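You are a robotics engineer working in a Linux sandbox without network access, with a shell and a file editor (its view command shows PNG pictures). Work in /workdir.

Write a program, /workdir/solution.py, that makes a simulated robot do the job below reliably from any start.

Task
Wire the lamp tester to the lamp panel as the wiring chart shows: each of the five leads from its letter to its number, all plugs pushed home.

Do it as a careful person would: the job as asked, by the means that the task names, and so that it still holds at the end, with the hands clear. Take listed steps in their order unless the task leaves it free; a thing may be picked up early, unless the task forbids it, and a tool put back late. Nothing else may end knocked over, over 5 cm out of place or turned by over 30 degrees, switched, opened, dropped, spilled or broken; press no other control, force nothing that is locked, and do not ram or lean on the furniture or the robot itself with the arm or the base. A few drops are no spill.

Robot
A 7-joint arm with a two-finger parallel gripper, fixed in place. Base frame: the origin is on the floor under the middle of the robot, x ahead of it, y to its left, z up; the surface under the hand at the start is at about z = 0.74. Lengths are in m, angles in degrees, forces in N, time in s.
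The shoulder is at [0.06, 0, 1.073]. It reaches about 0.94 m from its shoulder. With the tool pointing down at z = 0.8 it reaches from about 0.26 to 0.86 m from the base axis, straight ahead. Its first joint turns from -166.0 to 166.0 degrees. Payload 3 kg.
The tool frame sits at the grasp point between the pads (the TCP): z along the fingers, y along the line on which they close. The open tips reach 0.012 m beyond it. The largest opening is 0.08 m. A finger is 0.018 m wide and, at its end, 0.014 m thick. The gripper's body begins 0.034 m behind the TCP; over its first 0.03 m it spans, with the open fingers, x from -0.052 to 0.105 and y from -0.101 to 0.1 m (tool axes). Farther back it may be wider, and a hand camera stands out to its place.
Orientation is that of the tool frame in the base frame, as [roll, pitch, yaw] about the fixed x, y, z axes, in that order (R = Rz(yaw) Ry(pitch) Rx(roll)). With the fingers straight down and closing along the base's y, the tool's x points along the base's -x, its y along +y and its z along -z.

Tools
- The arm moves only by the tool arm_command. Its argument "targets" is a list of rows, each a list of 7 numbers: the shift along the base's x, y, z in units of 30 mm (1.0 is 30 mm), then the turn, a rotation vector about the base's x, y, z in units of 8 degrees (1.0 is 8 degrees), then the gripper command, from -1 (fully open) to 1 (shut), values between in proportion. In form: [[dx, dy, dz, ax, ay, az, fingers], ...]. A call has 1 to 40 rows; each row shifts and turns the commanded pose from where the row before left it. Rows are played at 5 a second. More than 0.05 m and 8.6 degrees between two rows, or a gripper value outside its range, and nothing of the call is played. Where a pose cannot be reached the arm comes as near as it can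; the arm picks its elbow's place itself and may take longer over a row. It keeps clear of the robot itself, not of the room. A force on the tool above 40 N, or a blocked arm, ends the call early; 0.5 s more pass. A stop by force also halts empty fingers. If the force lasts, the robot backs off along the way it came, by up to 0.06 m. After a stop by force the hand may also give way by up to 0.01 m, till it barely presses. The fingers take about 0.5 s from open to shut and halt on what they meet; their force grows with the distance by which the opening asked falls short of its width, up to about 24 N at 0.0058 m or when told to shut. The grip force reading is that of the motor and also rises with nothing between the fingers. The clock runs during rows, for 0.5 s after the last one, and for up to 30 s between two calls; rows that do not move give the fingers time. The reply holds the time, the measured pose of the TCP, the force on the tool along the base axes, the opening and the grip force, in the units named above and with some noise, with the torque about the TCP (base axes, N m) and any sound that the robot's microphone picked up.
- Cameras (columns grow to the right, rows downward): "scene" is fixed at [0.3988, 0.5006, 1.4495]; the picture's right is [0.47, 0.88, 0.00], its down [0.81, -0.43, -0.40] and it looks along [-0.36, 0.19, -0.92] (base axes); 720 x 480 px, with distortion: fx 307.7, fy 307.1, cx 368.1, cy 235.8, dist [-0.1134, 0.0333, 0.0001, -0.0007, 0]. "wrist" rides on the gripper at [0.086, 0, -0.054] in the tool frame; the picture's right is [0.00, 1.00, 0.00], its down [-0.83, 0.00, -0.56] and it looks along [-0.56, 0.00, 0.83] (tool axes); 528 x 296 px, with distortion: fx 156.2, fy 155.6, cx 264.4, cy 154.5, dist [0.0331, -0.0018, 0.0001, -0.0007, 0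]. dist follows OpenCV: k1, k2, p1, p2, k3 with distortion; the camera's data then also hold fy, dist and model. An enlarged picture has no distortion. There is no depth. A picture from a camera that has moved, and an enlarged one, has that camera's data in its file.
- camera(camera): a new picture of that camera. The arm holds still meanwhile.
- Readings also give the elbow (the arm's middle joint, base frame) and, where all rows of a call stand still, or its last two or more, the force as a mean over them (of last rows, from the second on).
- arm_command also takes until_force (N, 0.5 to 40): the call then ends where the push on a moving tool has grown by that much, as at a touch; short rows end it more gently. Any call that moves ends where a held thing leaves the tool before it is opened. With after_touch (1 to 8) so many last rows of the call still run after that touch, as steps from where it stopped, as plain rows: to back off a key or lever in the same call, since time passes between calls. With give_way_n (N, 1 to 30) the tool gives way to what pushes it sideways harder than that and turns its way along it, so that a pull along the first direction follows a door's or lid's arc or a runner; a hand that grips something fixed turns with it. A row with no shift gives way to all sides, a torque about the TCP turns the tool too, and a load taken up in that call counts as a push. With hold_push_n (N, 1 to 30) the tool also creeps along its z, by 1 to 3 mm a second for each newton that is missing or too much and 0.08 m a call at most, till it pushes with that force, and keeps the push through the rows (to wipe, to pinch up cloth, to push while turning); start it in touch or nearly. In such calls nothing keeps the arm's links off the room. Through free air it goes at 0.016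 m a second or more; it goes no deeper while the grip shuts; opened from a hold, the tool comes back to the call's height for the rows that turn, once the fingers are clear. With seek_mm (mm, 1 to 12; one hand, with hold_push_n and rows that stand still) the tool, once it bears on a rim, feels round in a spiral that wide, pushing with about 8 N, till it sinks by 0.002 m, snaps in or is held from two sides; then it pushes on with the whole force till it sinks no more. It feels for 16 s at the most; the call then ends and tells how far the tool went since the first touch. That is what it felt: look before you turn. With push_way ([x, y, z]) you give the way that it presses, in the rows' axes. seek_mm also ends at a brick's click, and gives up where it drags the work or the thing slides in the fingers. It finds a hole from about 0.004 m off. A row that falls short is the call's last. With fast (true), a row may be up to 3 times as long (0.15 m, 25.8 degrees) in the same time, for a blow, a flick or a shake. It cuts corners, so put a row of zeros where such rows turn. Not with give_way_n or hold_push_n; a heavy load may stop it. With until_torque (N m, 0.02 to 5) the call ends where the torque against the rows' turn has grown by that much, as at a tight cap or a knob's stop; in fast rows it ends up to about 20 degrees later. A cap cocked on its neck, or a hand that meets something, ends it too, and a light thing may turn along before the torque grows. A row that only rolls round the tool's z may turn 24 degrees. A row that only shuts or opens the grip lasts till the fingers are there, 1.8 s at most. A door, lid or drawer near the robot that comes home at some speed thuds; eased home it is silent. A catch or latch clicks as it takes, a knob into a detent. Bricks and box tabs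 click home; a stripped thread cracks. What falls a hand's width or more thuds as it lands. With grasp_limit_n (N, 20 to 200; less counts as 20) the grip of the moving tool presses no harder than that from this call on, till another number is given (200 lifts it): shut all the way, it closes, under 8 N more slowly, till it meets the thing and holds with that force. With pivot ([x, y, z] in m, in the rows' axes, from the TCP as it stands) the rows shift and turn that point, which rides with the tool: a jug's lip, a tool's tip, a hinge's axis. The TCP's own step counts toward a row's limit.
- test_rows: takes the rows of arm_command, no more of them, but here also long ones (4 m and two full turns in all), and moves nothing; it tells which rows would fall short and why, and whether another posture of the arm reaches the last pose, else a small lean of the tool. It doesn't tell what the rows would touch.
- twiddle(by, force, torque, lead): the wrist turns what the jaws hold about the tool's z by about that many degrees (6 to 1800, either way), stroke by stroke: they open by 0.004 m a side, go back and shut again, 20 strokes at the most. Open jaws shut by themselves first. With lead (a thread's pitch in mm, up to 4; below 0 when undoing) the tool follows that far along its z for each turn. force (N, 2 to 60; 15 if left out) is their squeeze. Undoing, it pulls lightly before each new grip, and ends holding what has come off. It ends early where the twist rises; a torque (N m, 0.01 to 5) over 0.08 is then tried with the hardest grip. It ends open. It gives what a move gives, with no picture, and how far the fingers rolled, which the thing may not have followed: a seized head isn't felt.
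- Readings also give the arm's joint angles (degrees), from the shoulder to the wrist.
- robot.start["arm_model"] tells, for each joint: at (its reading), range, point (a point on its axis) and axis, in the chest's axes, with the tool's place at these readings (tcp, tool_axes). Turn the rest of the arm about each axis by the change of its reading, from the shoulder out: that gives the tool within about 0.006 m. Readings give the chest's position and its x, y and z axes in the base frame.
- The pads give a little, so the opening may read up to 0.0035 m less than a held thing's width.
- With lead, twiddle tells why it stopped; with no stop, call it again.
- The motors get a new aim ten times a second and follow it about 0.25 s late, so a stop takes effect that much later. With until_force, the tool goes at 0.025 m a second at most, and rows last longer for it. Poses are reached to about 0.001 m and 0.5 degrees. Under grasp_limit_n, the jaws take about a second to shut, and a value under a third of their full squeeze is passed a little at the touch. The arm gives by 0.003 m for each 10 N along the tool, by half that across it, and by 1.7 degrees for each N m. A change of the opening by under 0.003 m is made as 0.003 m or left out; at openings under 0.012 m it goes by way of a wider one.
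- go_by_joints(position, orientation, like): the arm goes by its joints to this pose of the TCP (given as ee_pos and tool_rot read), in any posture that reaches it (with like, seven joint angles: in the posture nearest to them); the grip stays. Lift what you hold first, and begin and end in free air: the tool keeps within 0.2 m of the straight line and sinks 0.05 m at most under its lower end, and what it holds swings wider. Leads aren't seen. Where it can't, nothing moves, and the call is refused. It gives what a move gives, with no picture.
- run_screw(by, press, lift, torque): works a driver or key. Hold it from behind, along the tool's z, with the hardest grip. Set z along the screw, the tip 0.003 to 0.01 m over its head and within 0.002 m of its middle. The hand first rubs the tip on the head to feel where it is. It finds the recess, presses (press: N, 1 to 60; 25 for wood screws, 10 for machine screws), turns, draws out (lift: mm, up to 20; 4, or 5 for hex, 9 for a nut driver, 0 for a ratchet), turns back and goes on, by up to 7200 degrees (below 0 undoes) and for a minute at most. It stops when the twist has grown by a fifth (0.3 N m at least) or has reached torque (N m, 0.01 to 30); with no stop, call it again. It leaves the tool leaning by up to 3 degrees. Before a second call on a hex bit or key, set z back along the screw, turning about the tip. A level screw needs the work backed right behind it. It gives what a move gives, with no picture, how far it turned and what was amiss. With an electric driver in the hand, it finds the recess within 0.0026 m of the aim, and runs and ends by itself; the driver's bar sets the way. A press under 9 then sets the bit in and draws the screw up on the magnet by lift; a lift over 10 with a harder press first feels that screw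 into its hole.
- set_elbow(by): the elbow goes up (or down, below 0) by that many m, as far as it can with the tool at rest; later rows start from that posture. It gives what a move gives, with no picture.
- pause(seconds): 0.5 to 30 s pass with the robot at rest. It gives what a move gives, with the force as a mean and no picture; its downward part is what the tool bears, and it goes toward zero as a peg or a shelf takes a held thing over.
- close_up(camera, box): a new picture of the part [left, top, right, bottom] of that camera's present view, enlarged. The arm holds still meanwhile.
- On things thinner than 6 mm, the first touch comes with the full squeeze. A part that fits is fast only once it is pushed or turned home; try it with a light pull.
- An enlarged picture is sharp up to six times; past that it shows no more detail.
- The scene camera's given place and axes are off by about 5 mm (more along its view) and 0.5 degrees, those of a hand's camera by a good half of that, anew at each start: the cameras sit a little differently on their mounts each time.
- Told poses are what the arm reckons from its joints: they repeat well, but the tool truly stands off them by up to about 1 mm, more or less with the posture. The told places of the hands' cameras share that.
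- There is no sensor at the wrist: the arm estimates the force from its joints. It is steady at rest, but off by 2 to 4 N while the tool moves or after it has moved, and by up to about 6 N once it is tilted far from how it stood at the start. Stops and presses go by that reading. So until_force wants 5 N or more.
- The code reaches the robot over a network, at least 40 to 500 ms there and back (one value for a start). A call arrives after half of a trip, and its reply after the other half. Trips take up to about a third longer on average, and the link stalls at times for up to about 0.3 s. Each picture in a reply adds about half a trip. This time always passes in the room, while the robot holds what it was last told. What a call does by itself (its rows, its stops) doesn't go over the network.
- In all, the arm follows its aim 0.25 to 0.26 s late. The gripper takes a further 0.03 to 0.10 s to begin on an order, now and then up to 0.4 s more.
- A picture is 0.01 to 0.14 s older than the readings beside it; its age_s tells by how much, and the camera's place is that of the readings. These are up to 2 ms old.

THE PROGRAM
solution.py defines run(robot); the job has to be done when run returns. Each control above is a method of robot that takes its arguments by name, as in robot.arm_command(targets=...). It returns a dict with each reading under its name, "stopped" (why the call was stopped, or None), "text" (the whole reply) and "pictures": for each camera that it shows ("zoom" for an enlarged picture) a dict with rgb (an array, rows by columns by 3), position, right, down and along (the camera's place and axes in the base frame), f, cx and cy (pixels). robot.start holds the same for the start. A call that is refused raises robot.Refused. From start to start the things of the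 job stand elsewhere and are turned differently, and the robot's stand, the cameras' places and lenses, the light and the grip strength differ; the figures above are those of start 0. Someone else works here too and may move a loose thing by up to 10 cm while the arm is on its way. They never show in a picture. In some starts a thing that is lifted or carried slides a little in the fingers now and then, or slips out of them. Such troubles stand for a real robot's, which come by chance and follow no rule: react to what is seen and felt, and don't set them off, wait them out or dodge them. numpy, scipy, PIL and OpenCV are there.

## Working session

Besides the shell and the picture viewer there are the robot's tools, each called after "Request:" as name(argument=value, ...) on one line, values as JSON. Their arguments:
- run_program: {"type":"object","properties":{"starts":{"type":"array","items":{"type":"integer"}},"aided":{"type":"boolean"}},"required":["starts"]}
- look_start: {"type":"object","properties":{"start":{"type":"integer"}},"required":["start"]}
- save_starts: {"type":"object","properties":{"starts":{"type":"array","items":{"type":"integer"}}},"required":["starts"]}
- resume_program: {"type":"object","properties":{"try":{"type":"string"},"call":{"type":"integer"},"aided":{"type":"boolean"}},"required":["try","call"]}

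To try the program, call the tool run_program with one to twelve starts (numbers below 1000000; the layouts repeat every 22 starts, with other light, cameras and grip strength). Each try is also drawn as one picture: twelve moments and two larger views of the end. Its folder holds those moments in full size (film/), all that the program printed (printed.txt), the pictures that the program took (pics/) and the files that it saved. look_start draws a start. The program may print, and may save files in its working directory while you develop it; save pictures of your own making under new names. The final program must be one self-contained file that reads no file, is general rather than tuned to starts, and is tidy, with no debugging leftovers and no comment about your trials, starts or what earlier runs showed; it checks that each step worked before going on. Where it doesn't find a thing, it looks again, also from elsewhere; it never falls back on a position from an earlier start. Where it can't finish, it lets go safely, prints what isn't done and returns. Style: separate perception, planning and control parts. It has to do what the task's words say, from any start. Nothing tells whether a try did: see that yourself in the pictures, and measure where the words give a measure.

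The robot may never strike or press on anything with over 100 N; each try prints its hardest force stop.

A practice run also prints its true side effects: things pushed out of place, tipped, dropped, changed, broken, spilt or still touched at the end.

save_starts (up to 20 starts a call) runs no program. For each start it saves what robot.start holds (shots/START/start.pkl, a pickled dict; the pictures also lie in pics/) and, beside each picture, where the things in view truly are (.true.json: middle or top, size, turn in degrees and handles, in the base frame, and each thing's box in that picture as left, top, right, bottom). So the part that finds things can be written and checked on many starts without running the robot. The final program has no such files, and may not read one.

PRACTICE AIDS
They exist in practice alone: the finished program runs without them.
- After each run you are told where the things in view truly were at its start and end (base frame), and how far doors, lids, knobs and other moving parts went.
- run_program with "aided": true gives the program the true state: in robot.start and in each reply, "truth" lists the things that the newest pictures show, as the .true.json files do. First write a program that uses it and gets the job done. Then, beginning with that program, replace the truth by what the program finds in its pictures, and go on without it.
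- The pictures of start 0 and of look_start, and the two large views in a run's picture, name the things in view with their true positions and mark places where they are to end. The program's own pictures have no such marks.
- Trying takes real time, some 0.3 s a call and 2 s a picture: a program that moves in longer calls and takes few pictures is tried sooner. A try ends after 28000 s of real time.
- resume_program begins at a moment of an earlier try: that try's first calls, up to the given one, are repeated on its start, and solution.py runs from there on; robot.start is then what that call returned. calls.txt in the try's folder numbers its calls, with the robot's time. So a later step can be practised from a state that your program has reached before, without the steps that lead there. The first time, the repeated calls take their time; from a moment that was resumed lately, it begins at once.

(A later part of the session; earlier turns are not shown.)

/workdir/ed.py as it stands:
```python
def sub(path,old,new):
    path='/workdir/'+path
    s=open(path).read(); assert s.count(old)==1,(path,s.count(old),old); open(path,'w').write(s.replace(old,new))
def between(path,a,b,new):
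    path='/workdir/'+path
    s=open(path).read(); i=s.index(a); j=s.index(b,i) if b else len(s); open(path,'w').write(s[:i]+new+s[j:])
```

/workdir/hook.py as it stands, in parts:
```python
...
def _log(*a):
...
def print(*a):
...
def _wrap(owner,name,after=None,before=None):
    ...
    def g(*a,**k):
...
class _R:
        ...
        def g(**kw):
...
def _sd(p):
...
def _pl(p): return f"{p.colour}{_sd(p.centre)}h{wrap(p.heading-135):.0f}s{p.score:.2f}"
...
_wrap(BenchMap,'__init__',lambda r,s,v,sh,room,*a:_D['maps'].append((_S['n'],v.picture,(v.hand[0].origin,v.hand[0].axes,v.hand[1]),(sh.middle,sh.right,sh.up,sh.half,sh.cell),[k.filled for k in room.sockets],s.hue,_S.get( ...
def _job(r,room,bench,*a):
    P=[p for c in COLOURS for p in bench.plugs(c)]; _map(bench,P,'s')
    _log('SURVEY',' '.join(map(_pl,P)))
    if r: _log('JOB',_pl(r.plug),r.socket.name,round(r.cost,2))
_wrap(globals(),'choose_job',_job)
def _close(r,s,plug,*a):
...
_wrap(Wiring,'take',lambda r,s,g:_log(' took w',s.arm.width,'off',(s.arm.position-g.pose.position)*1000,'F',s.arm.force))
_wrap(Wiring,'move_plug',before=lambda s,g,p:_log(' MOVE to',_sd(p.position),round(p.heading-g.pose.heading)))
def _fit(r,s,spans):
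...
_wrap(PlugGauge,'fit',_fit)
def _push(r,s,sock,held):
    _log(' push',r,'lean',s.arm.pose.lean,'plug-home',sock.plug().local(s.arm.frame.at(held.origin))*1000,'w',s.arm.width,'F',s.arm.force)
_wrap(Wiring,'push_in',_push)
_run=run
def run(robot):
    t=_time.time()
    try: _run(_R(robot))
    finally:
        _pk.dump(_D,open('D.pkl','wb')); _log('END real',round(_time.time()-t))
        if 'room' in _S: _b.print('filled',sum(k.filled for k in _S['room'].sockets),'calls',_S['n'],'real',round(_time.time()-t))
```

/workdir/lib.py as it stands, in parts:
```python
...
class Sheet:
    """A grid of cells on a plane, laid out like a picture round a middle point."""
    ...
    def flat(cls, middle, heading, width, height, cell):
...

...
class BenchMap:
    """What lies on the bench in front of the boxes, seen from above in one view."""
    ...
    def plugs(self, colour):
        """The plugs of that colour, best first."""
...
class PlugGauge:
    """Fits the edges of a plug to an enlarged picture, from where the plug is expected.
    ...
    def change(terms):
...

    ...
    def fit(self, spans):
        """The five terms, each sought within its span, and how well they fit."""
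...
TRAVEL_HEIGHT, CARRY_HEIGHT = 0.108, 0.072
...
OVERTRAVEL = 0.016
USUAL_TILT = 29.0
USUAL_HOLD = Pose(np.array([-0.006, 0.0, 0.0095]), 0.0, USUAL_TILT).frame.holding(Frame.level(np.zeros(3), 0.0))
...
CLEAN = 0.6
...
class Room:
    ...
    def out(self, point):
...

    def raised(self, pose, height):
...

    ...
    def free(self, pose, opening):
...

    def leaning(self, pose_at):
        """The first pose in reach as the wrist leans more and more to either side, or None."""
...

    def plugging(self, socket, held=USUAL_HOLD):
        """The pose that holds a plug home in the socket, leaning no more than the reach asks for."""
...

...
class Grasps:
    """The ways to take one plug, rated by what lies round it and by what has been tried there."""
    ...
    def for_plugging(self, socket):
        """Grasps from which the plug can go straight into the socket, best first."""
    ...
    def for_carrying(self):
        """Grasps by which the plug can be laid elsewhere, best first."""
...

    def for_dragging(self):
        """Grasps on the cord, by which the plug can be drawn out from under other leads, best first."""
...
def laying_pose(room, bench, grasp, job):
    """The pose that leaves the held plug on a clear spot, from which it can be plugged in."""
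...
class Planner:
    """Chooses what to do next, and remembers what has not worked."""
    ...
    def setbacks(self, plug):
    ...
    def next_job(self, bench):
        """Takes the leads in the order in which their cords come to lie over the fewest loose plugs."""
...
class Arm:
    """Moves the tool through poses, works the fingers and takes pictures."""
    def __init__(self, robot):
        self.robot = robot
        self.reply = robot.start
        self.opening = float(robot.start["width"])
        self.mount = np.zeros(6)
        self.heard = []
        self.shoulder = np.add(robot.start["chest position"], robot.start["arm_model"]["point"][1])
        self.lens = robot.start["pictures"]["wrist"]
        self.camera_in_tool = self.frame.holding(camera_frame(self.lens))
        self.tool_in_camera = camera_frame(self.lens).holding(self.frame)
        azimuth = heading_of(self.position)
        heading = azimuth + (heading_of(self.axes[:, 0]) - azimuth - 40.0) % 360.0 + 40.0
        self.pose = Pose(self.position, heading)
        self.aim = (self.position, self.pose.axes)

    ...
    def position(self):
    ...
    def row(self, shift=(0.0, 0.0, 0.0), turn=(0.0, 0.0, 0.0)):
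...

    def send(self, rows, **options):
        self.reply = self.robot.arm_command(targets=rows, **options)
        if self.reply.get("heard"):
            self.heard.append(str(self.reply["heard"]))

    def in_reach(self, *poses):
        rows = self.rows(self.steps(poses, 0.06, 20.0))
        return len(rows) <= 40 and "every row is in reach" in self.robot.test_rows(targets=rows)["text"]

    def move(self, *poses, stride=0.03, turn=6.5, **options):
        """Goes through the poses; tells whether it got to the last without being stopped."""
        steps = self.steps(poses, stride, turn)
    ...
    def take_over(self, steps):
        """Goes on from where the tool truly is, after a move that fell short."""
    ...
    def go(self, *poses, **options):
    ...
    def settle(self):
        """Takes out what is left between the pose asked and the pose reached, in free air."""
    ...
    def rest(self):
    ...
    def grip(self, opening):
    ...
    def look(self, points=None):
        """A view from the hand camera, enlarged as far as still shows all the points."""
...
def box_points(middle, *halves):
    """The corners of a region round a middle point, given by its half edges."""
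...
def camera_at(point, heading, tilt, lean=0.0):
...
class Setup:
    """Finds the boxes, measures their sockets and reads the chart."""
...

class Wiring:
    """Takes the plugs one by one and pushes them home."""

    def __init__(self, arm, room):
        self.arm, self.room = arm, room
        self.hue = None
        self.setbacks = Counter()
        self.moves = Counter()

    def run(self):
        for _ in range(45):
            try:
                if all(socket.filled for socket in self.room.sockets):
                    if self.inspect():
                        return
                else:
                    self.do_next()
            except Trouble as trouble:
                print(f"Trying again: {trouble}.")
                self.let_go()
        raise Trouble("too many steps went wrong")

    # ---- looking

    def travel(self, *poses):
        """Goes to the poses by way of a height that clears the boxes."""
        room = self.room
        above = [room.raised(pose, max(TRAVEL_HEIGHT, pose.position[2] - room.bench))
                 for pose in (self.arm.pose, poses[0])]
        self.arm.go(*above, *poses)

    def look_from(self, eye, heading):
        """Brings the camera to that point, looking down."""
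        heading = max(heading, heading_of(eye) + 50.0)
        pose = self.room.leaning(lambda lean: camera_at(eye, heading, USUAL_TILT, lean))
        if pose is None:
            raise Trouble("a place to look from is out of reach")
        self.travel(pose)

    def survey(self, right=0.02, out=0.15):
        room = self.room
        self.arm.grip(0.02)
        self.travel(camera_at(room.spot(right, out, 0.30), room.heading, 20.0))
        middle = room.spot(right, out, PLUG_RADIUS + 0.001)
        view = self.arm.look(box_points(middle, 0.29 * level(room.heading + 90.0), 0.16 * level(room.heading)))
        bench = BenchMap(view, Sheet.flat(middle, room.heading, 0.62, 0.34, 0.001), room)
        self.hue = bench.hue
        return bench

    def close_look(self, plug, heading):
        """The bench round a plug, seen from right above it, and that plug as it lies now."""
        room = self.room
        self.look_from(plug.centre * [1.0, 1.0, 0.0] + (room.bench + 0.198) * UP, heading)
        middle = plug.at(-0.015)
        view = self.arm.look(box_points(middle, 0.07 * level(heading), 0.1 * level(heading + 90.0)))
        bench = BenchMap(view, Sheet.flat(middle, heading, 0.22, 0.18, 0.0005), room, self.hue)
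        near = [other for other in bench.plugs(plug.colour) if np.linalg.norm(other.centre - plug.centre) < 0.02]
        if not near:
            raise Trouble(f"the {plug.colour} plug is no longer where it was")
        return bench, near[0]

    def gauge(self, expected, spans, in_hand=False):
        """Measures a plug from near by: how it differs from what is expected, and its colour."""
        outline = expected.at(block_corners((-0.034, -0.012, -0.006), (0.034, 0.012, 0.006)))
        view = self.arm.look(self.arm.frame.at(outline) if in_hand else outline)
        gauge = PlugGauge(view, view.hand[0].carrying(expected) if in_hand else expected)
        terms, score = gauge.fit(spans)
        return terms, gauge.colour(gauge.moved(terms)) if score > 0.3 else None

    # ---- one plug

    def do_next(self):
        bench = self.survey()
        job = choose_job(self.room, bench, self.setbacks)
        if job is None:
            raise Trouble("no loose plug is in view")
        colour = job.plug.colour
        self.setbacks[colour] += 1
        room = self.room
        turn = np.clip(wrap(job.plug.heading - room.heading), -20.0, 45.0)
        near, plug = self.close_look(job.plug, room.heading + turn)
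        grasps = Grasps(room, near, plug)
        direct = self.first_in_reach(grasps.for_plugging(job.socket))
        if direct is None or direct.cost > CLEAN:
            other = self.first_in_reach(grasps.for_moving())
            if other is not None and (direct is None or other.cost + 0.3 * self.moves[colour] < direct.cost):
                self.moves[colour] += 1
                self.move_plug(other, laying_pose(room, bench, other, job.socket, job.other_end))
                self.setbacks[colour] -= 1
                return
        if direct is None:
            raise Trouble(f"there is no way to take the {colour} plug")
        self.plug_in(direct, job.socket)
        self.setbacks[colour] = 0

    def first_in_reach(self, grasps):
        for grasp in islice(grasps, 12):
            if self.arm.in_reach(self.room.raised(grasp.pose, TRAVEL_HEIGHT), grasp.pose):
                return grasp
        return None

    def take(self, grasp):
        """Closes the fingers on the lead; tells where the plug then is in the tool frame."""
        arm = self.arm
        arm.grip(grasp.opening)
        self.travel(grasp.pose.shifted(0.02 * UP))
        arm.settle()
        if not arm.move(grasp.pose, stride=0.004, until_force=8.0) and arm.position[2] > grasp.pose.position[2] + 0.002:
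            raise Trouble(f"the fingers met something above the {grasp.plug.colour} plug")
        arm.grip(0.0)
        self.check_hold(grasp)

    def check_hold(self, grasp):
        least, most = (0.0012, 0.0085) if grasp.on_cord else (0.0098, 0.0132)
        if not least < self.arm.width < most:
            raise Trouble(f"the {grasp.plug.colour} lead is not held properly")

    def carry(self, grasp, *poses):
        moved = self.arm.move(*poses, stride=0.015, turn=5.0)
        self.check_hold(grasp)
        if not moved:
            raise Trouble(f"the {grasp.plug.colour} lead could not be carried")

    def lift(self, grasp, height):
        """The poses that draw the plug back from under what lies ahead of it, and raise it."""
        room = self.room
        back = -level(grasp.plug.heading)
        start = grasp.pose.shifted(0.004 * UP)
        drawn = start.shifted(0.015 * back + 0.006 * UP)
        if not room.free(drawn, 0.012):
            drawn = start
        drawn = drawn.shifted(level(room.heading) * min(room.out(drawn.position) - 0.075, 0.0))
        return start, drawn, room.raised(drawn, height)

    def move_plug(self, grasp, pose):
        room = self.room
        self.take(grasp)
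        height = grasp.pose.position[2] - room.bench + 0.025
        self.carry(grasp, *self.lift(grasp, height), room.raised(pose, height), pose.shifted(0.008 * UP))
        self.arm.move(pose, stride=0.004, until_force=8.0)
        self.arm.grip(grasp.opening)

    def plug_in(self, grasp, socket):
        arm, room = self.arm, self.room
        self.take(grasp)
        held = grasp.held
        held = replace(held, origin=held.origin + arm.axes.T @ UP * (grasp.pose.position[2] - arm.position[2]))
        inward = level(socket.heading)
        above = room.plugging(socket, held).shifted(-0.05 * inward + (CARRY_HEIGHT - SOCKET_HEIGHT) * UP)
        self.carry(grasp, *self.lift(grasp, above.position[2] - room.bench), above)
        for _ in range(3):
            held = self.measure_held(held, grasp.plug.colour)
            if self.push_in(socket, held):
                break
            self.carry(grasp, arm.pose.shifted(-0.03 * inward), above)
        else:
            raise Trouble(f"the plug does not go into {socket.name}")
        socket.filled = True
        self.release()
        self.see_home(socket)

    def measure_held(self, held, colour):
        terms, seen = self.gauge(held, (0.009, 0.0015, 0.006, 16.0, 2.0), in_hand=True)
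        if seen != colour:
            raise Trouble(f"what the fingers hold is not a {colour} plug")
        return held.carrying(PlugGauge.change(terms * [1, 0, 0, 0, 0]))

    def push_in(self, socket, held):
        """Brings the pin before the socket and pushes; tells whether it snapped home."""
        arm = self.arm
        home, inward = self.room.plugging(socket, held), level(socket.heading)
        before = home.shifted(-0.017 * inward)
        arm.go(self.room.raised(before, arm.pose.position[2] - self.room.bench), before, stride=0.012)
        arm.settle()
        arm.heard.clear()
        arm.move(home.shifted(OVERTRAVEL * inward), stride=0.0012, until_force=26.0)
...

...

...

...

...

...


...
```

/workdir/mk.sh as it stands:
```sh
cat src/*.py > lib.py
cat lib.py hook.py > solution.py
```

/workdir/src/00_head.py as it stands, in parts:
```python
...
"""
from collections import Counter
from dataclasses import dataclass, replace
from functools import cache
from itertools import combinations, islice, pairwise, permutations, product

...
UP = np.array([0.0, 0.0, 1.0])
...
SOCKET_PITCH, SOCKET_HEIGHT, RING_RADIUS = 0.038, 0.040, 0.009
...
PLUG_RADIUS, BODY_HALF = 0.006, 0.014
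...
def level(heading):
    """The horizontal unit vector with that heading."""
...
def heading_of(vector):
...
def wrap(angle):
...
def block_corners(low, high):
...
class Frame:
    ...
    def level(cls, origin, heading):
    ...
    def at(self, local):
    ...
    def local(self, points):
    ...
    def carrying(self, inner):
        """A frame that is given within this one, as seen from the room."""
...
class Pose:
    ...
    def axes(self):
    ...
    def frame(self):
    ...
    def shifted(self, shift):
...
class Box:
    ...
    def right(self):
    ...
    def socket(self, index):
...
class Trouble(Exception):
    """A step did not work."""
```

View /workdir/v/a.png

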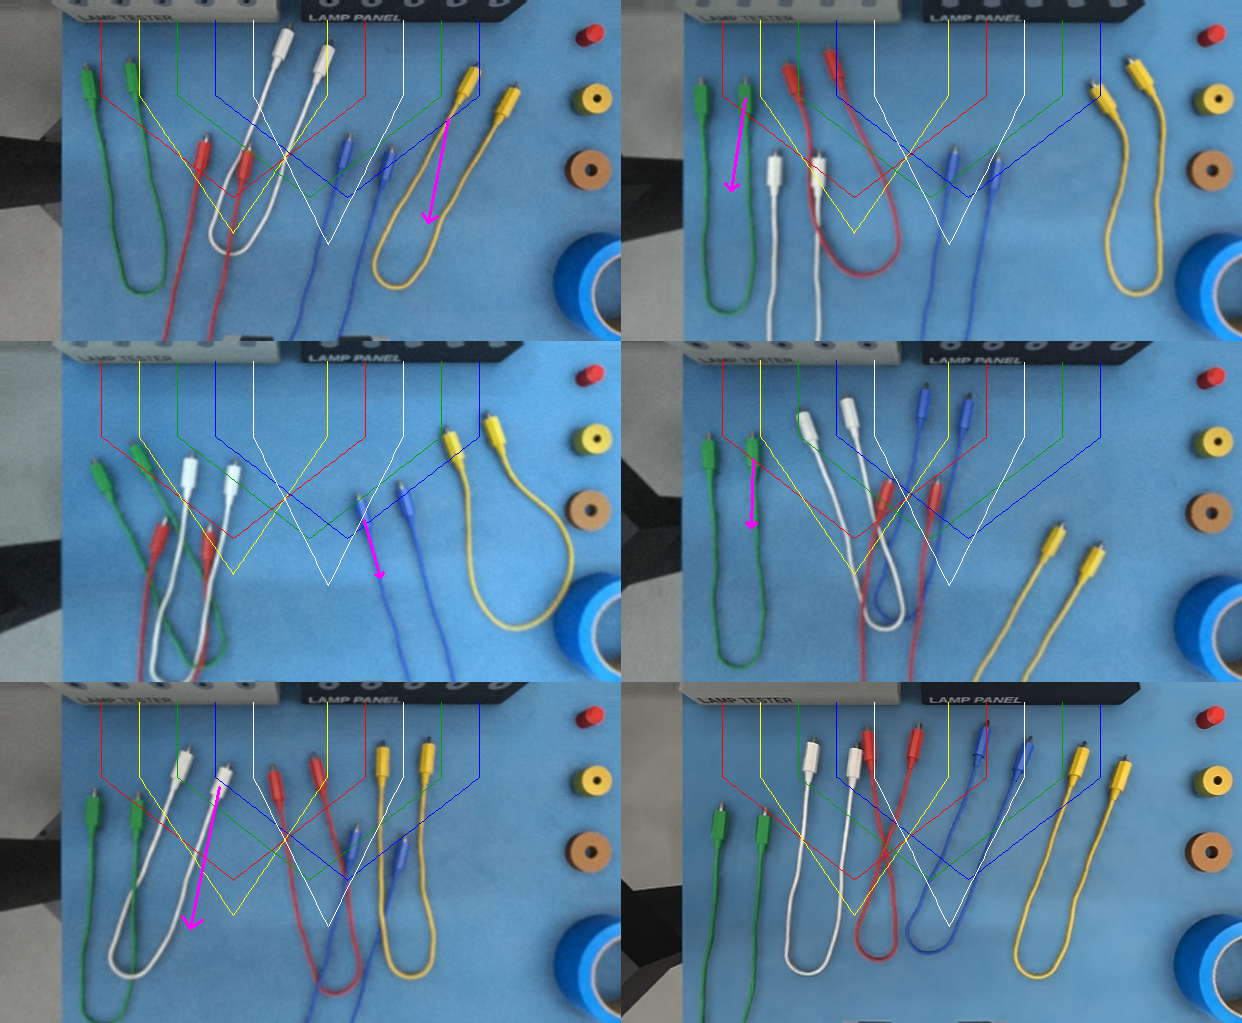

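```bash
cd /workdir; python - <<'E'
from ed import *
sub('src/60_arm.py','self.heard = []','self.sounds = []')
sub('src/60_arm.py','''    def send(self, rows, **options):
        self.reply = self.robot.arm_command(targets=rows, **options)
        if self.reply.get("heard"):
            self.heard.append(str(self.reply["heard"]))
''','''    def send(self, rows, **options):
        self.reply = self.robot.arm_command(targets=rows, **options)
        if self.reply.get("heard"):
            self.sounds += re.findall("[a-z]+", str(self.reply["heard"]))

    def heard(self, sound):
        """Whether that sound was heard since it was last asked for."""
        count = len(self.sounds)
        self.sounds = [other for other in self.sounds if other != sound]
        return len(self.sounds) < count
''')
sub('src/00_head.py','from collections import Counter','import re\nfrom collections import Counter')
between('src/70_work.py','class Wiring:',None,'''class Wiring:
    """Takes the plugs one by one and pushes them home."""

    SURVEY_SPOTS = [(0.02, 0.15, 0.30), (-0.1, 0.13, 0.26), (0.13, 0.13, 0.26), (0.02, 0.24, 0.24)]
    MOST_STEPS = 60

    def __init__(self, arm, room):
        self.arm, self.room = arm, room
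        self.planner = Planner(room)
        self.hue = None
        self.way_down = None

    def run(self):
        for _ in range(self.MOST_STEPS):
            try:
                complete = len(self.room.filled) == len(self.room.sockets)
                if self.arm.heard("pop") or complete:
                    if self.inspect() and complete:
                        return
                else:
                    self.do_next()
            except (Trouble, self.arm.robot.Refused) as trouble:
                print(f"Trying again: {trouble}.")
                self.let_go()
        raise Trouble("too many steps went wrong")

    # ---- looking

    def travel(self, *poses):
        """Goes to the poses by way of a height that clears the boxes."""
        room = self.room
        above = [room.raised(pose, max(TRAVEL_HEIGHT, pose.position[2] - room.bench))
                 for pose in (self.arm.pose, poses[0])]
        self.arm.go(*above, *poses)

    def look_from(self, eye, heading, tilt=USUAL_TILT):
        """Brings the camera to that point, looking down."""
        heading = max(heading, heading_of(eye) + 50.0)
        pose = self.room.leaning(lambda lean: camera_at(eye, heading, tilt, lean))
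        if pose is None:
            raise Trouble("a place to look from is out of reach")
        self.travel(pose)

    def survey(self, right, out, height):
        """The whole bench in front of the boxes, seen from that spot."""
        room = self.room
        self.arm.grip(0.02)
        self.look_from(room.spot(right, out, height), room.heading, 20.0)
        middle = room.spot(0.02, 0.15, PLUG_RADIUS + 0.001)
        view = self.arm.look(box_points(middle, 0.29 * level(room.heading + 90.0), 0.16 * level(room.heading)))
        bench = BenchMap(view, Sheet.flat(middle, room.heading, 0.62, 0.34, 0.001), room)
        self.hue = bench.hue
        return bench

    def close_look(self, plug):
        """The bench round a plug, seen from right above it, and that plug as it lies now."""
        room = self.room
        heading = room.heading + np.clip(wrap(plug.heading - room.heading), -20.0, 45.0)
        self.look_from(plug.centre * [1.0, 1.0, 0.0] + (room.bench + 0.198) * UP, heading)
        middle = plug.at(-0.015)
        view = self.arm.look(box_points(middle, 0.07 * level(heading), 0.1 * level(heading + 90.0)))
        bench = BenchMap(view, Sheet.flat(middle, heading, 0.22, 0.18, 0.0005), room, self.hue)
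        near = [other for other in bench.plugs(plug.colour) if np.linalg.norm(other.centre - plug.centre) < 0.02]
        if not near:
            raise Trouble(f"the {plug.colour} plug is not where it was seen")
        return bench, near[0]

    def gauge(self, expected, spans, in_hand=False):
        """Measures a plug from near by: how it differs from what is expected, and its colour."""
        outline = expected.at(block_corners((-0.034, -0.012, -0.006), (0.034, 0.012, 0.006)))
        view = self.arm.look(self.arm.frame.at(outline) if in_hand else outline)
        gauge = PlugGauge(view, view.hand[0].carrying(expected) if in_hand else expected)
        terms, score = gauge.fit(spans)
        return terms, gauge.colour(gauge.moved(terms)) if score > 0.3 else None

    # ---- one plug from the bench

    def find_job(self):
        for spot in self.SURVEY_SPOTS:
            bench = self.survey(*spot)
            job = self.planner.next_job(bench)
            if job is not None and self.planner.setbacks(job.plug) < 2:
                break
        if job is None:
            raise Trouble("no loose plug is in view")
        return bench, job

    def do_next(self):
        room, planner = self.room, self.planner
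        bench, job = self.find_job()
        colour = job.plug.colour
        planner.failed.append(job.plug)
        near = Grasps(room, *self.close_look(job.plug), planner.tried)
        direct = job.socket and self.first_in_reach(near.for_plugging(job.socket))
        if direct is None or direct.cost > CLEAN:
            far = Grasps(room, bench, near.plug, planner.tried)
            limit = 1.2 if job.socket is None else direct.cost - 0.25 * planner.moved[colour] if direct else np.inf
            grasps = merge(near.for_carrying(), far.for_dragging(), key=lambda grasp: grasp.cost)
            for grasp in islice(takewhile(lambda grasp: grasp.cost < limit, grasps), 20):
                pose = self.first_in_reach([grasp]) and laying_pose(room, bench, grasp, job)
                if pose is not None:
                    planner.moved[colour] += 1
                    self.move_plug(grasp, pose)
                    planner.failed.pop()
                    return
        if job.socket is not None:
            if direct is None:
                raise Trouble(f"there is no way to take the {colour} plug")
            self.plug_in(direct, job.socket)

    def first_in_reach(self, grasps):
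        for grasp in islice(grasps, 12):
            if self.arm.in_reach(self.room.raised(grasp.pose, TRAVEL_HEIGHT), grasp.pose):
                return grasp
        return None

    def take(self, grasp):
        """Comes down on the lead and closes the fingers on it."""
        arm = self.arm
        self.planner.tried.append(grasp.pose)
        arm.grip(grasp.opening)
        self.travel(grasp.pose.shifted(0.02 * UP))
        arm.settle()
        arm.move(grasp.pose, stride=0.004, until_force=8.0)
        if arm.position[2] > grasp.pose.position[2] + 0.002:
            raise Trouble(f"the fingers met something above the {grasp.plug.colour} plug")
        arm.grip(0.0)
        self.check_hold(grasp.plug.colour, grasp.on_cord)

    def check_hold(self, colour, on_cord=False):
        least, most = (0.0012, 0.0085) if on_cord else (0.0098, 0.0132)
        if not least < self.arm.width < most:
            raise Trouble(f"the {colour} lead is not held properly")

    def carry(self, grasp, *poses):
        moved = self.arm.move(*poses, stride=0.015, turn=5.0)
        self.check_hold(grasp.plug.colour, grasp.on_cord)
        if not moved:
            raise Trouble(f"the {grasp.plug.colour} lead could not be carried")

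    def lift(self, grasp, height):
        """The poses that draw the plug back from under what lies ahead of it, and raise it."""
        room = self.room
        start = grasp.pose.shifted(0.004 * UP)
        drawn = start.shifted(0.006 * UP - grasp.draw * level(heading_of(grasp.lying.axes[:, 0])))
        if not room.free(drawn, 0.012):
            drawn = start
        drawn = drawn.shifted(level(room.heading) * min(room.out(drawn.position) - 0.075, 0.0))
        self.way_down = room.raised(drawn, start.position[2] - room.bench)
        return start, drawn, room.raised(drawn, height)

    def move_plug(self, grasp, pose):
        room = self.room
        self.take(grasp)
        height = grasp.pose.position[2] - room.bench + (0.016 if grasp.on_cord else 0.025)
        self.carry(grasp, *self.lift(grasp, height), room.raised(pose, height), pose.shifted(0.008 * UP))
        self.arm.move(pose, stride=0.004, until_force=8.0)
        self.release(0.0)

    def plug_in(self, grasp, socket):
        arm, room = self.arm, self.room
        self.take(grasp)
        held = grasp.held
        held = replace(held, origin=held.origin + arm.axes.T @ UP * (grasp.pose.position[2] - arm.position[2]))
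        inward = level(socket.heading)
        above = self.home(socket, held).shifted(-0.05 * inward + (CARRY_HEIGHT - SOCKET_HEIGHT) * UP)
        self.carry(grasp, *self.lift(grasp, above.position[2] - room.bench), above)
        for attempt in range(3):
            held = self.measure_held(held, socket.colour)
            if self.insert(socket, held, feel=attempt > 0):
                break
            self.carry(grasp, arm.pose.shifted(-0.03 * inward), above)
        else:
            raise Trouble(f"the plug does not go into {socket.name}")
        socket.filled = True
        self.release(0.004)
        self.see_home(socket)

    # ---- at a socket

    def home(self, socket, held):
        pose = self.room.plugging(socket, held)
        if pose is None:
            raise Trouble(f"{socket.name} is out of reach")
        return pose

    def measure_held(self, held, colour):
        """Where the plug truly is in the fingers. Height and pitch are seen less sharply than the rest."""
        terms, seen = self.gauge(held, (0.009, 0.0015, 0.006, 16.0, 2.0), in_hand=True)
        if seen != colour:
            raise Trouble(f"what the fingers hold is not a {colour} plug")
        ahead, _, up, pitch, _ = terms
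        up = up + 0.001 if abs(up + 0.0015) > 0.0012 else -0.0005
        return held.carrying(PlugGauge.change(np.array([ahead, 0.0, up, pitch * (abs(pitch) > 1.5), 0.0])))

    def insert(self, socket, held, feel):
        """Brings the pin before the socket and pushes; tells whether it went in."""
        arm = self.arm
        home, inward = self.home(socket, held), level(socket.heading)
        before = home.shifted(-0.017 * inward)
        arm.go(self.room.raised(before, arm.pose.position[2] - self.room.bench), before, stride=0.012)
        arm.settle()
        arm.heard("snap")
        if feel:
            arm.move(home.shifted(-0.006 * inward), stride=0.0012, until_force=6.0)
            arm.send([arm.row()] * 3, hold_push_n=22.0, seek_mm=4.0, push_way=inward.tolist())
            arm.take_over([home])
        else:
            self.push(home, inward)
        self.check_hold(socket.colour)
        if arm.heard("snap"):
            return True
        plug = arm.frame.carrying(self.measure_held(held, socket.colour))
        short, *off_axis = socket.plug().local(plug.origin)
        return short > -0.0065 and np.hypot(*off_axis) < 0.005

    def push(self, home, inward):
        self.arm.move(home.shifted(OVERTRAVEL * inward), stride=0.0012, until_force=26.0)
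        self.arm.take_over([home])

    def release(self, back):
        arm = self.arm
        self.way_down = None
        arm.grip(0.02)
        arm.go(arm.pose.shifted(0.02 * UP - back * level(self.room.heading)), stride=0.01)

    def gap(self, socket):
        """How far the plug in a socket stands short of home; None where there is none."""
        self.look_from(socket.mouth.at([-0.03, 0.0, 0.158]), socket.heading)
        terms, seen = self.gauge(socket.plug(0.003), (0.005, 0.002, 0.004, 3.0, 2.0))
        return 0.003 - terms[0] if seen == socket.colour else None

    def see_home(self, socket):
        """Looks at a plug in its socket and pushes it again if need be; tells whether all was well."""
        for attempt in range(3):
            gap = self.gap(socket)
            socket.filled = gap is not None
            if gap is None or gap < 0.0015:
                return socket.filled and attempt == 0
            self.push_again(socket, gap)
        return False

    def push_again(self, socket, gap):
        arm = self.arm
        home, inward = self.home(socket, USUAL_HOLD), level(socket.heading)
        pose = home.shifted(-gap * inward)
        arm.grip(0.02)
        self.travel(pose.shifted(0.02 * UP))
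        arm.settle()
        if arm.move(pose, stride=0.004, until_force=8.0):
            arm.grip(0.0)
            socket.filled = arm.width > 0.008
            self.push(home, inward)
        self.release(0.004)

    def inspect(self):
        """Looks at all the plugs that should be in; tells whether all was well."""
        sockets = sorted(self.room.filled, key=lambda socket: self.room.right(socket.mouth.origin))
        return all([self.see_home(socket) for socket in sockets])

    def let_go(self):
        """Lays down what the fingers still hold, and raises the hand clear."""
        arm, room = self.arm, self.room
        if self.way_down is not None and arm.width > 0.0012:
            clear = arm.pose.shifted(level(room.heading) * min(room.out(arm.position) - 0.075, 0.0))
            height = max(clear.position[2], self.way_down.position[2] + 0.02) - room.bench
            arm.move(clear, room.raised(clear, height), room.raised(self.way_down, height), stride=0.015, turn=5.0)
            arm.move(room.raised(arm.pose, self.way_down.position[2] - room.bench), stride=0.005, until_force=8.0)
        self.way_down = None
        arm.grip(0.022)
        arm.move(room.raised(arm.pose, max(TRAVEL_HEIGHT, arm.position[2] - room.bench)), stride=0.015)


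def run(robot):
    arm, room = Arm(robot), None
    try:
        room = Setup(arm).room()
        Wiring(arm, room).run()
        print("All five leads are plugged in as the chart shows.")
    except (Trouble, robot.Refused) as trouble:
        missing = [socket.name for socket in room.sockets if not socket.filled] if room else ["all sockets"]
        print(f"Not done: {trouble}. Without a plug: {', '.join(missing) or 'none, but not all are seen home'}.")
''')
sub('src/00_head.py','from itertools import combinations, islice, pairwise, permutations, product','from heapq import merge\nfrom itertools import combinations, islice, pairwise, permutations, product, takewhile')
sub('hook.py','''def _job(r,room,bench,*a):''','''def _job(r,pl,bench,*a):''')
sub('hook.py',"""r.socket.name,round(r.cost,2))
_wrap(globals(),'choose_job',_job)""","""r.socket.name if r.socket else ('WAY',r.earlier))
_wrap(Planner,'next_job',_job)""")
sub('hook.py',"""def _push(r,s,sock,held):""","""def _push(r,s,sock,held,**k):""")
sub('hook.py',"_wrap(Wiring,'push_in',_push)","_wrap(Wiring,'insert',_push)\n_wrap(Wiring,'push_again',lambda r,s,k,g:_log(' AGAIN',k.name,g,k.filled))\n_wrap(Wiring,'inspect',lambda r,s:_log('INSPECT',r))")
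sub('hook.py',"""_log(' MOVE to',_sd(p.position),round(p.heading-g.pose.heading)))""","""_log(' MOVE to',_sd(p.frame.at(g.held.origin)),'turn',round(p.heading-g.pose.heading)))""")
sub('hook.py',"""_log('SURVEY',' '.join(map(_pl,P)))""","""_log('SURVEY',' '.join(_pl(p).replace(p.colour,p.colour[0]) for p in P))""")
sub('hook.py',"""        if 'room' in _S: _b.print('filled',sum(k.filled for k in _S['room'].sockets),'calls',_S['n'],'real',round(_time.time()-t))""","""        if 'room' in _S: _b.print('filled',sum(k.filled for k in _S['room'].sockets),'calls',_S['n'],'real',round(_time.time()-t))""")
E
sh mk.sh; python -m pyflakes lib.py 2>/dev/null; python -c "import solution"
```

```text
(no output)
```

Request:
run_program(starts=[0,1,7,16], aided=true)

```text
start 0: the program ran to its end; ended at 732 s after 513 calls; force stops 1, the hardest at 40 N; side effects: none; picture: runs/014_start0/film.png
truly, at the start (base frame, m): green lead middle [0.232, 0.332, 0.743]; green plug middle [0.131, 0.408, 0.746], turned -135.0 degrees; green plug middle [0.163, 0.438, 0.746], turned -144.0 degrees; white lead middle [0.312, 0.333, 0.743]; white plug middle [0.229, 0.43, 0.746], turned -149.0 degrees; white plug middle [0.277, 0.455, 0.746], turned -151.0 degrees; red lead middle [0.298, 0.432, 0.743]; red plug middle [0.222, 0.534, 0.746], turned -153.0 degrees; red plug middle [0.261, 0.554, 0.746], turned -154.0 degrees; blue lead middle [0.442, 0.532, 0.743]; blue plug middle [0.332, 0.594, 0.746], turned -130.0 degrees; blue plug middle [0.36, 0.628, 0.746], turned -130.0 degrees; yellow lead middle [0.53, 0.599, 0.743]; yellow plug middle [0.429, 0.655, 0.746], turned -109.0 degrees; yellow plug middle [0.443, 0.696, 0.746], turned -109.0 degrees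; wiring chart middle [0.065, 0.788, 0.873], turned 50.0 degrees
truly, at the end (base frame, m): green lead middle [0.328, 0.531, 0.76]; green plug middle [0.358, 0.697, 0.781], turned -135.0 degrees; white lead middle [0.368, 0.544, 0.761]; white plug middle [0.224, 0.565, 0.78], turned -135.0 degrees; white plug middle [0.33, 0.671, 0.78], turned -135.0 degrees; red lead middle [0.282, 0.486, 0.755]; red plug middle [0.304, 0.643, 0.779], turned -135.0 degrees; blue lead middle [0.36, 0.557, 0.761]; blue plug middle [0.197, 0.538, 0.78], turned -135.0 degrees; blue plug middle [0.384, 0.725, 0.78], turned -135.0 degrees; yellow lead middle [0.271, 0.458, 0.759]; yellow plug middle [0.276, 0.617, 0.78], turned -136.0 degrees; large thumb nut middle [0.509, 0.757, 0.747], turned -135.0 degrees; red end cap middle [0.463, 0.803, 0.747], turned -135.0 degrees; brake washer middle [0.558, 0.707, 0.744], turned 45.0 degrees; guard film roll middle [0.654, 0.64, 0.755], turned 45.0 degrees
Trying again: the arm fell short: stopped in row 3: the force on the tool passed its limit at 40 N (the readings are from after the stop); the commanded pose is now the measured one.
All five leads are plugged in as the chart shows.
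filled 10 calls 513 real 983

start 1: the program ran to its end; ended at 2125 s after 1243 calls; force stops 1, the hardest at 40 N; side effects: none; picture: runs/014_start1/film.png
truly, at the start (base frame, m): green lead middle [0.4, 0.357, 0.743]; green plug middle [0.286, 0.412, 0.746], turned -126.0 degrees; green plug middle [0.312, 0.447, 0.746], turned -126.0 degrees; white lead middle [0.464, 0.473, 0.743]; white plug middle [0.394, 0.578, 0.746], turned -157.0 degrees; white plug middle [0.435, 0.596, 0.746], turned -157.0 degrees; red lead middle [0.503, 0.35, 0.743]; red plug middle [0.416, 0.443, 0.746], turned -147.0 degrees; red plug middle [0.453, 0.467, 0.746], turned -147.0 degrees; blue lead middle [0.597, 0.447, 0.743]; blue plug middle [0.516, 0.544, 0.746], turned -150.0 degrees; blue plug middle [0.554, 0.566, 0.746], turned -150.0 degrees; yellow lead middle [0.61, 0.57, 0.743]; yellow plug middle [0.552, 0.683, 0.746], turned -163.0 degrees; yellow plug middle [0.594, 0.696, 0.746], turned -163.0 degrees
truly, at the end (base frame, m): green lead middle [0.4, 0.357, 0.743]; green plug middle [0.286, 0.412, 0.746], turned -126.0 degrees; green plug middle [0.312, 0.447, 0.746], turned -126.0 degrees; white lead middle [0.498, 0.532, 0.756]; white plug middle [0.366, 0.565, 0.779], turned -134.0 degrees; white plug middle [0.472, 0.671, 0.78], turned -135.0 degrees; red lead middle [0.509, 0.366, 0.743]; red plug middle [0.416, 0.443, 0.746], turned -147.0 degrees; red plug middle [0.471, 0.499, 0.747], turned -152.0 degrees; blue lead middle [0.505, 0.559, 0.761]; blue plug middle [0.339, 0.538, 0.78], turned -135.0 degrees; blue plug middle [0.526, 0.725, 0.78], turned -135.0 degrees; yellow lead middle [0.633, 0.54, 0.743]; yellow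 plug middle [0.595, 0.6, 0.746], turned 177.0 degrees; yellow plug middle [0.594, 0.696, 0.746], turned -163.0 degrees; brake washer middle [0.7, 0.707, 0.744], turned 45.0 degrees
held off its aim.
Trying again: the arm is held off its aim.
Trying again: the arm is held off its aim.
Trying again: the arm is held off its aim.
Trying again: the arm is held off its aim.
Trying again: the arm is held off its aim.
Trying again: the arm is held off its aim.
Trying again: the arm is held off its aim.
Trying again: the arm is held off its aim.
Trying again: the arm is held off its aim.
Trying again: the arm is held off its aim.
Trying again: the arm is held off its aim.
Trying again: the arm is held off its aim.
Trying again: the arm is held off its aim.
Trying again: the arm is held off its aim.
Trying again: the arm is held off its aim.
Trying again: the arm is held off its aim.
Trying again: the arm is held off its aim.
Trying again: there is no way to take the yellow plug.
Trying again: the arm is held off its aim.
Trying again: the arm is held off its aim.
Trying again: there is no way to take the yellow plug.
Trying again: the arm is held off its aim.
Trying again: the arm is held off its aim.
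Trying again: the arm is held off its aim.
Trying again: there is no way to take the yellow plug.
Trying again: the arm is held off its aim.
Trying again: the arm is held off its aim.
Trying again: the arm is held off its aim.
Trying again: there is no way to take the yellow plug.
Trying again: the arm is held off its aim.
Trying again: the arm is held off its aim.
Trying again: there is no way to take the yellow plug.
Trying again: the arm is held off its aim.
Trying again: the arm is held off its aim.
Trying again: there is no way to take the yellow plug.
Trying again: the arm is held off its aim.
Trying again: the arm is held off its aim.
Trying again: the arm is held off its aim.
Trying again: there is no way to take the yellow plug.
Trying again: the arm is held off its aim.
Trying again: the arm is held off its aim.
Trying again: the arm is held off its aim.
Trying again: there is no way to take the yellow plug.
Trying again: the arm is held off its aim.
Trying again: the arm is held off its aim.
Trying again: the arm is held off its aim.
Trying again: there is no way to take the yellow plug.
Trying again: the arm is held off its aim.
Trying again: the arm is held off its aim.
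Trying again: the arm is held off its aim.
Not done: too many steps went wrong. Without a plug: socket 1 of the tester, socket 2 of the panel, socket 2 of the tester, socket 1 of the panel, socket 3 of the tester, socket 4 of the panel.
filled 4 calls 1243 real 2075

start 7: the program ran to its end; ended at 1425 s after 1054 calls; force stops 0; side effects: none; picture: runs/014_start7/film.png
truly, at the start (base frame, m): green lead middle [0.288, 0.289, 0.743]; green plug middle [0.183, 0.36, 0.746], turned -134.0 degrees; green plug middle [0.214, 0.392, 0.746], turned -134.0 degrees; white lead middle [0.387, 0.286, 0.743]; white plug middle [0.286, 0.362, 0.746], turned -137.0 degrees; white plug middle [0.318, 0.392, 0.746], turned -137.0 degrees; red lead middle [0.352, 0.4, 0.744]; red plug middle [0.234, 0.439, 0.746], turned -116.0 degrees; red plug middle [0.253, 0.478, 0.746], turned -116.0 degrees; blue lead middle [0.498, 0.4, 0.743]; blue plug middle [0.409, 0.49, 0.746], turned -145.0 degrees; blue plug middle [0.445, 0.515, 0.746], turned -145.0 degrees; yellow lead middle [0.568, 0.599, 0.743]; yellow plug middle [0.467, 0.646, 0.746], turned -102.0 degrees; yellow plug middle [0.476, 0.689, 0.746], turned -102.0 degrees
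truly, at the end (base frame, m): green lead middle [0.372, 0.498, 0.762]; green plug middle [0.206, 0.476, 0.78], turned -135.0 degrees; green plug middle [0.393, 0.662, 0.78], turned -135.0 degrees; white lead middle [0.402, 0.506, 0.761]; white plug middle [0.26, 0.529, 0.78], turned -135.0 degrees; white plug middle [0.366, 0.636, 0.78], turned -135.0 degrees; red lead middle [0.319, 0.441, 0.758]; red plug middle [0.152, 0.422, 0.78], turned -135.0 degrees; red plug middle [0.339, 0.608, 0.78], turned -136.0 degrees; blue lead middle [0.483, 0.398, 0.743]; blue plug middle [0.409, 0.49, 0.746], turned -158.0 degrees; blue plug middle [0.415, 0.509, 0.746], turned -150.0 degrees; yellow lead middle [0.321, 0.43, 0.759]; yellow plug middle [0.179, 0.449, 0.78], turned -135.0 degrees; yellow plug middle [0.312, 0.582, 0.78], turned -135.0 degrees; guard film roll middle [0.689, 0.605, 0.755], turned 45.0 degrees
Trying again: the fingers met something above the blue plug.
Trying again: no loose plug is in view.
Trying again: no loose plug is in view.
Trying again: the blue plug is not where it was seen.
Trying again: no loose plug is in view.
Trying again: no loose plug is in view.
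Trying again: no loose plug is in view.
Trying again: no loose plug is in view.
Trying again: a place to look from is out of reach.
Trying again: a place to look from is out of reach.
Trying again: a place to look from is out of reach.
Trying again: a place to look from is out of reach.
Trying again: a place to look from is out of reach.
Trying again: a place to look from is out of reach.
Trying again: the blue plug is not where it was seen.
Trying again: a place to look from is out of reach.
Trying again: the arm is held off its aim.
Trying again: a place to look from is out of reach.
Trying again: a place to look from is out of reach.
Trying again: a place to look from is out of reach.
Trying again: a place to look from is out of reach.
Trying again: a place to look from is out of reach.
Trying again: a place to look from is out of reach.
Trying again: a place to look from is out of reach.
Trying again: a place to look from is out of reach.
Trying again: a place to look from is out of reach.
Trying again: no loose plug is in view.
Trying again: a place to look from is out of reach.
Trying again: a place to look from is out of reach.
Trying again: no loose plug is in view.
Trying again: the blue plug is not where it was seen.
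Trying again: no loose plug is in view.
Trying again: no loose plug is in view.
Trying again: no loose plug is in view.
Trying again: no loose plug is in view.
Trying again: no loose plug is in view.
Trying again: the arm is held off its aim.
Trying again: no loose plug is in view.
Trying again: no loose plug is in view.
Trying again: no loose plug is in view.
Trying again: no loose plug is in view.
Trying again: no loose plug is in view.
Trying again: no loose plug is in view.
Trying again: no loose plug is in view.
Trying again: no loose plug is in view.
Not done: too many steps went wrong. Without a plug: socket 4 of the tester, socket 5 of the panel.
filled 8 calls 1054 real 1645

start 16: the program ran to its end; ended at 1701 s after 1554 calls; force stops 0; side effects: none; picture: runs/014_start16/film.png
truly, at the start (base frame, m): green lead middle [0.383, 0.34, 0.743]; green plug middle [0.284, 0.42, 0.746], turned -139.0 degrees; green plug middle [0.318, 0.449, 0.746], turned -138.0 degrees; white lead middle [0.386, 0.409, 0.743]; white plug middle [0.315, 0.514, 0.746], turned -156.0 degrees; white plug middle [0.355, 0.531, 0.746], turned -156.0 degrees; red lead middle [0.511, 0.518, 0.743]; red plug middle [0.396, 0.567, 0.746], turned -124.0 degrees; red plug middle [0.418, 0.606, 0.746], turned -121.0 degrees; blue lead middle [0.576, 0.485, 0.743]; blue plug middle [0.493, 0.58, 0.746], turned -146.0 degrees; blue plug middle [0.534, 0.606, 0.746], turned -148.0 degrees; yellow lead middle [0.558, 0.588, 0.744]; yellow plug middle [0.455, 0.659, 0.746], turned -137.0 degrees; yellow plug middle [0.484, 0.693, 0.746], turned -140.0 degrees
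truly, at the end (base frame, m): green lead middle [0.432, 0.557, 0.759]; green plug middle [0.277, 0.545, 0.78], turned -136.0 degrees; green plug middle [0.463, 0.732, 0.78], turned -138.0 degrees; white lead middle [0.456, 0.582, 0.762]; white plug middle [0.437, 0.706, 0.78], turned -135.0 degrees; white plug middle [0.33, 0.6, 0.78], turned -135.0 degrees; red lead middle [0.363, 0.536, 0.769]; red plug middle [0.409, 0.679, 0.78], turned -137.0 degrees; red plug middle [0.223, 0.493, 0.78], turned -135.0 degrees; blue lead middle [0.471, 0.596, 0.759]; blue plug middle [0.305, 0.574, 0.78], turned -132.0 degrees; blue plug middle [0.49, 0.76, 0.78], turned -136.0 degrees; yellow lead middle [0.398, 0.505, 0.759]; yellow plug middle [0.251, 0.52, 0.78], turned -132.0 degrees; yellow plug middle [0.383, 0.651, 0.78], turned -137.0 degrees; large thumb nut middle [0.615, 0.792, 0.747], turned -135.0 degrees
Trying again: a place to look from is out of reach.
Trying again: a place to look from is out of reach.
Trying again: a place to look from is out of reach.
Trying again: the white lead is not held properly.
Trying again: a place to look from is out of reach.
Trying again: a place to look from is out of reach.
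Trying again: a place to look from is out of reach.
Trying again: a place to look from is out of reach.
Trying again: a place to look from is out of reach.
Trying again: a place to look from is out of reach.
Trying again: a place to look from is out of reach.
Trying again: a place to look from is out of reach.
Trying again: a place to look from is out of reach.
Trying again: a place to look from is out of reach.
Trying again: a place to look from is out of reach.
Trying again: a place to look from is out of reach.
Trying again: a place to look from is out of reach.
Trying again: a place to look from is out of reach.
Trying again: a place to look from is out of reach.
Trying again: a place to look from is out of reach.
Trying again: a place to look from is out of reach.
Trying again: a place to look from is out of reach.
Trying again: a place to look from is out of reach.
Trying again: a place to look from is out of reach.
Trying again: a place to look from is out of reach.
Trying again: a place to look from is out of reach.
Trying again: a place to look from is out of reach.
Trying again: a place to look from is out of reach.
Trying again: a place to look from is out of reach.
Trying again: a place to look from is out of reach.
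Trying again: a place to look from is out of reach.
Trying again: a place to look from is out of reach.
Trying again: a place to look from is out of reach.
Trying again: a place to look from is out of reach.
Trying again: a place to look from is out of reach.
Trying again: a place to look from is out of reach.
Trying again: a place to look from is out of reach.
Trying again: a place to look from is out of reach.
Trying again: a place to look from is out of reach.
Trying again: a place to look from is out of reach.
Not done: too many steps went wrong. Without a plug: none, but not all are seen home.
filled 10 calls 1554 real 2122
```

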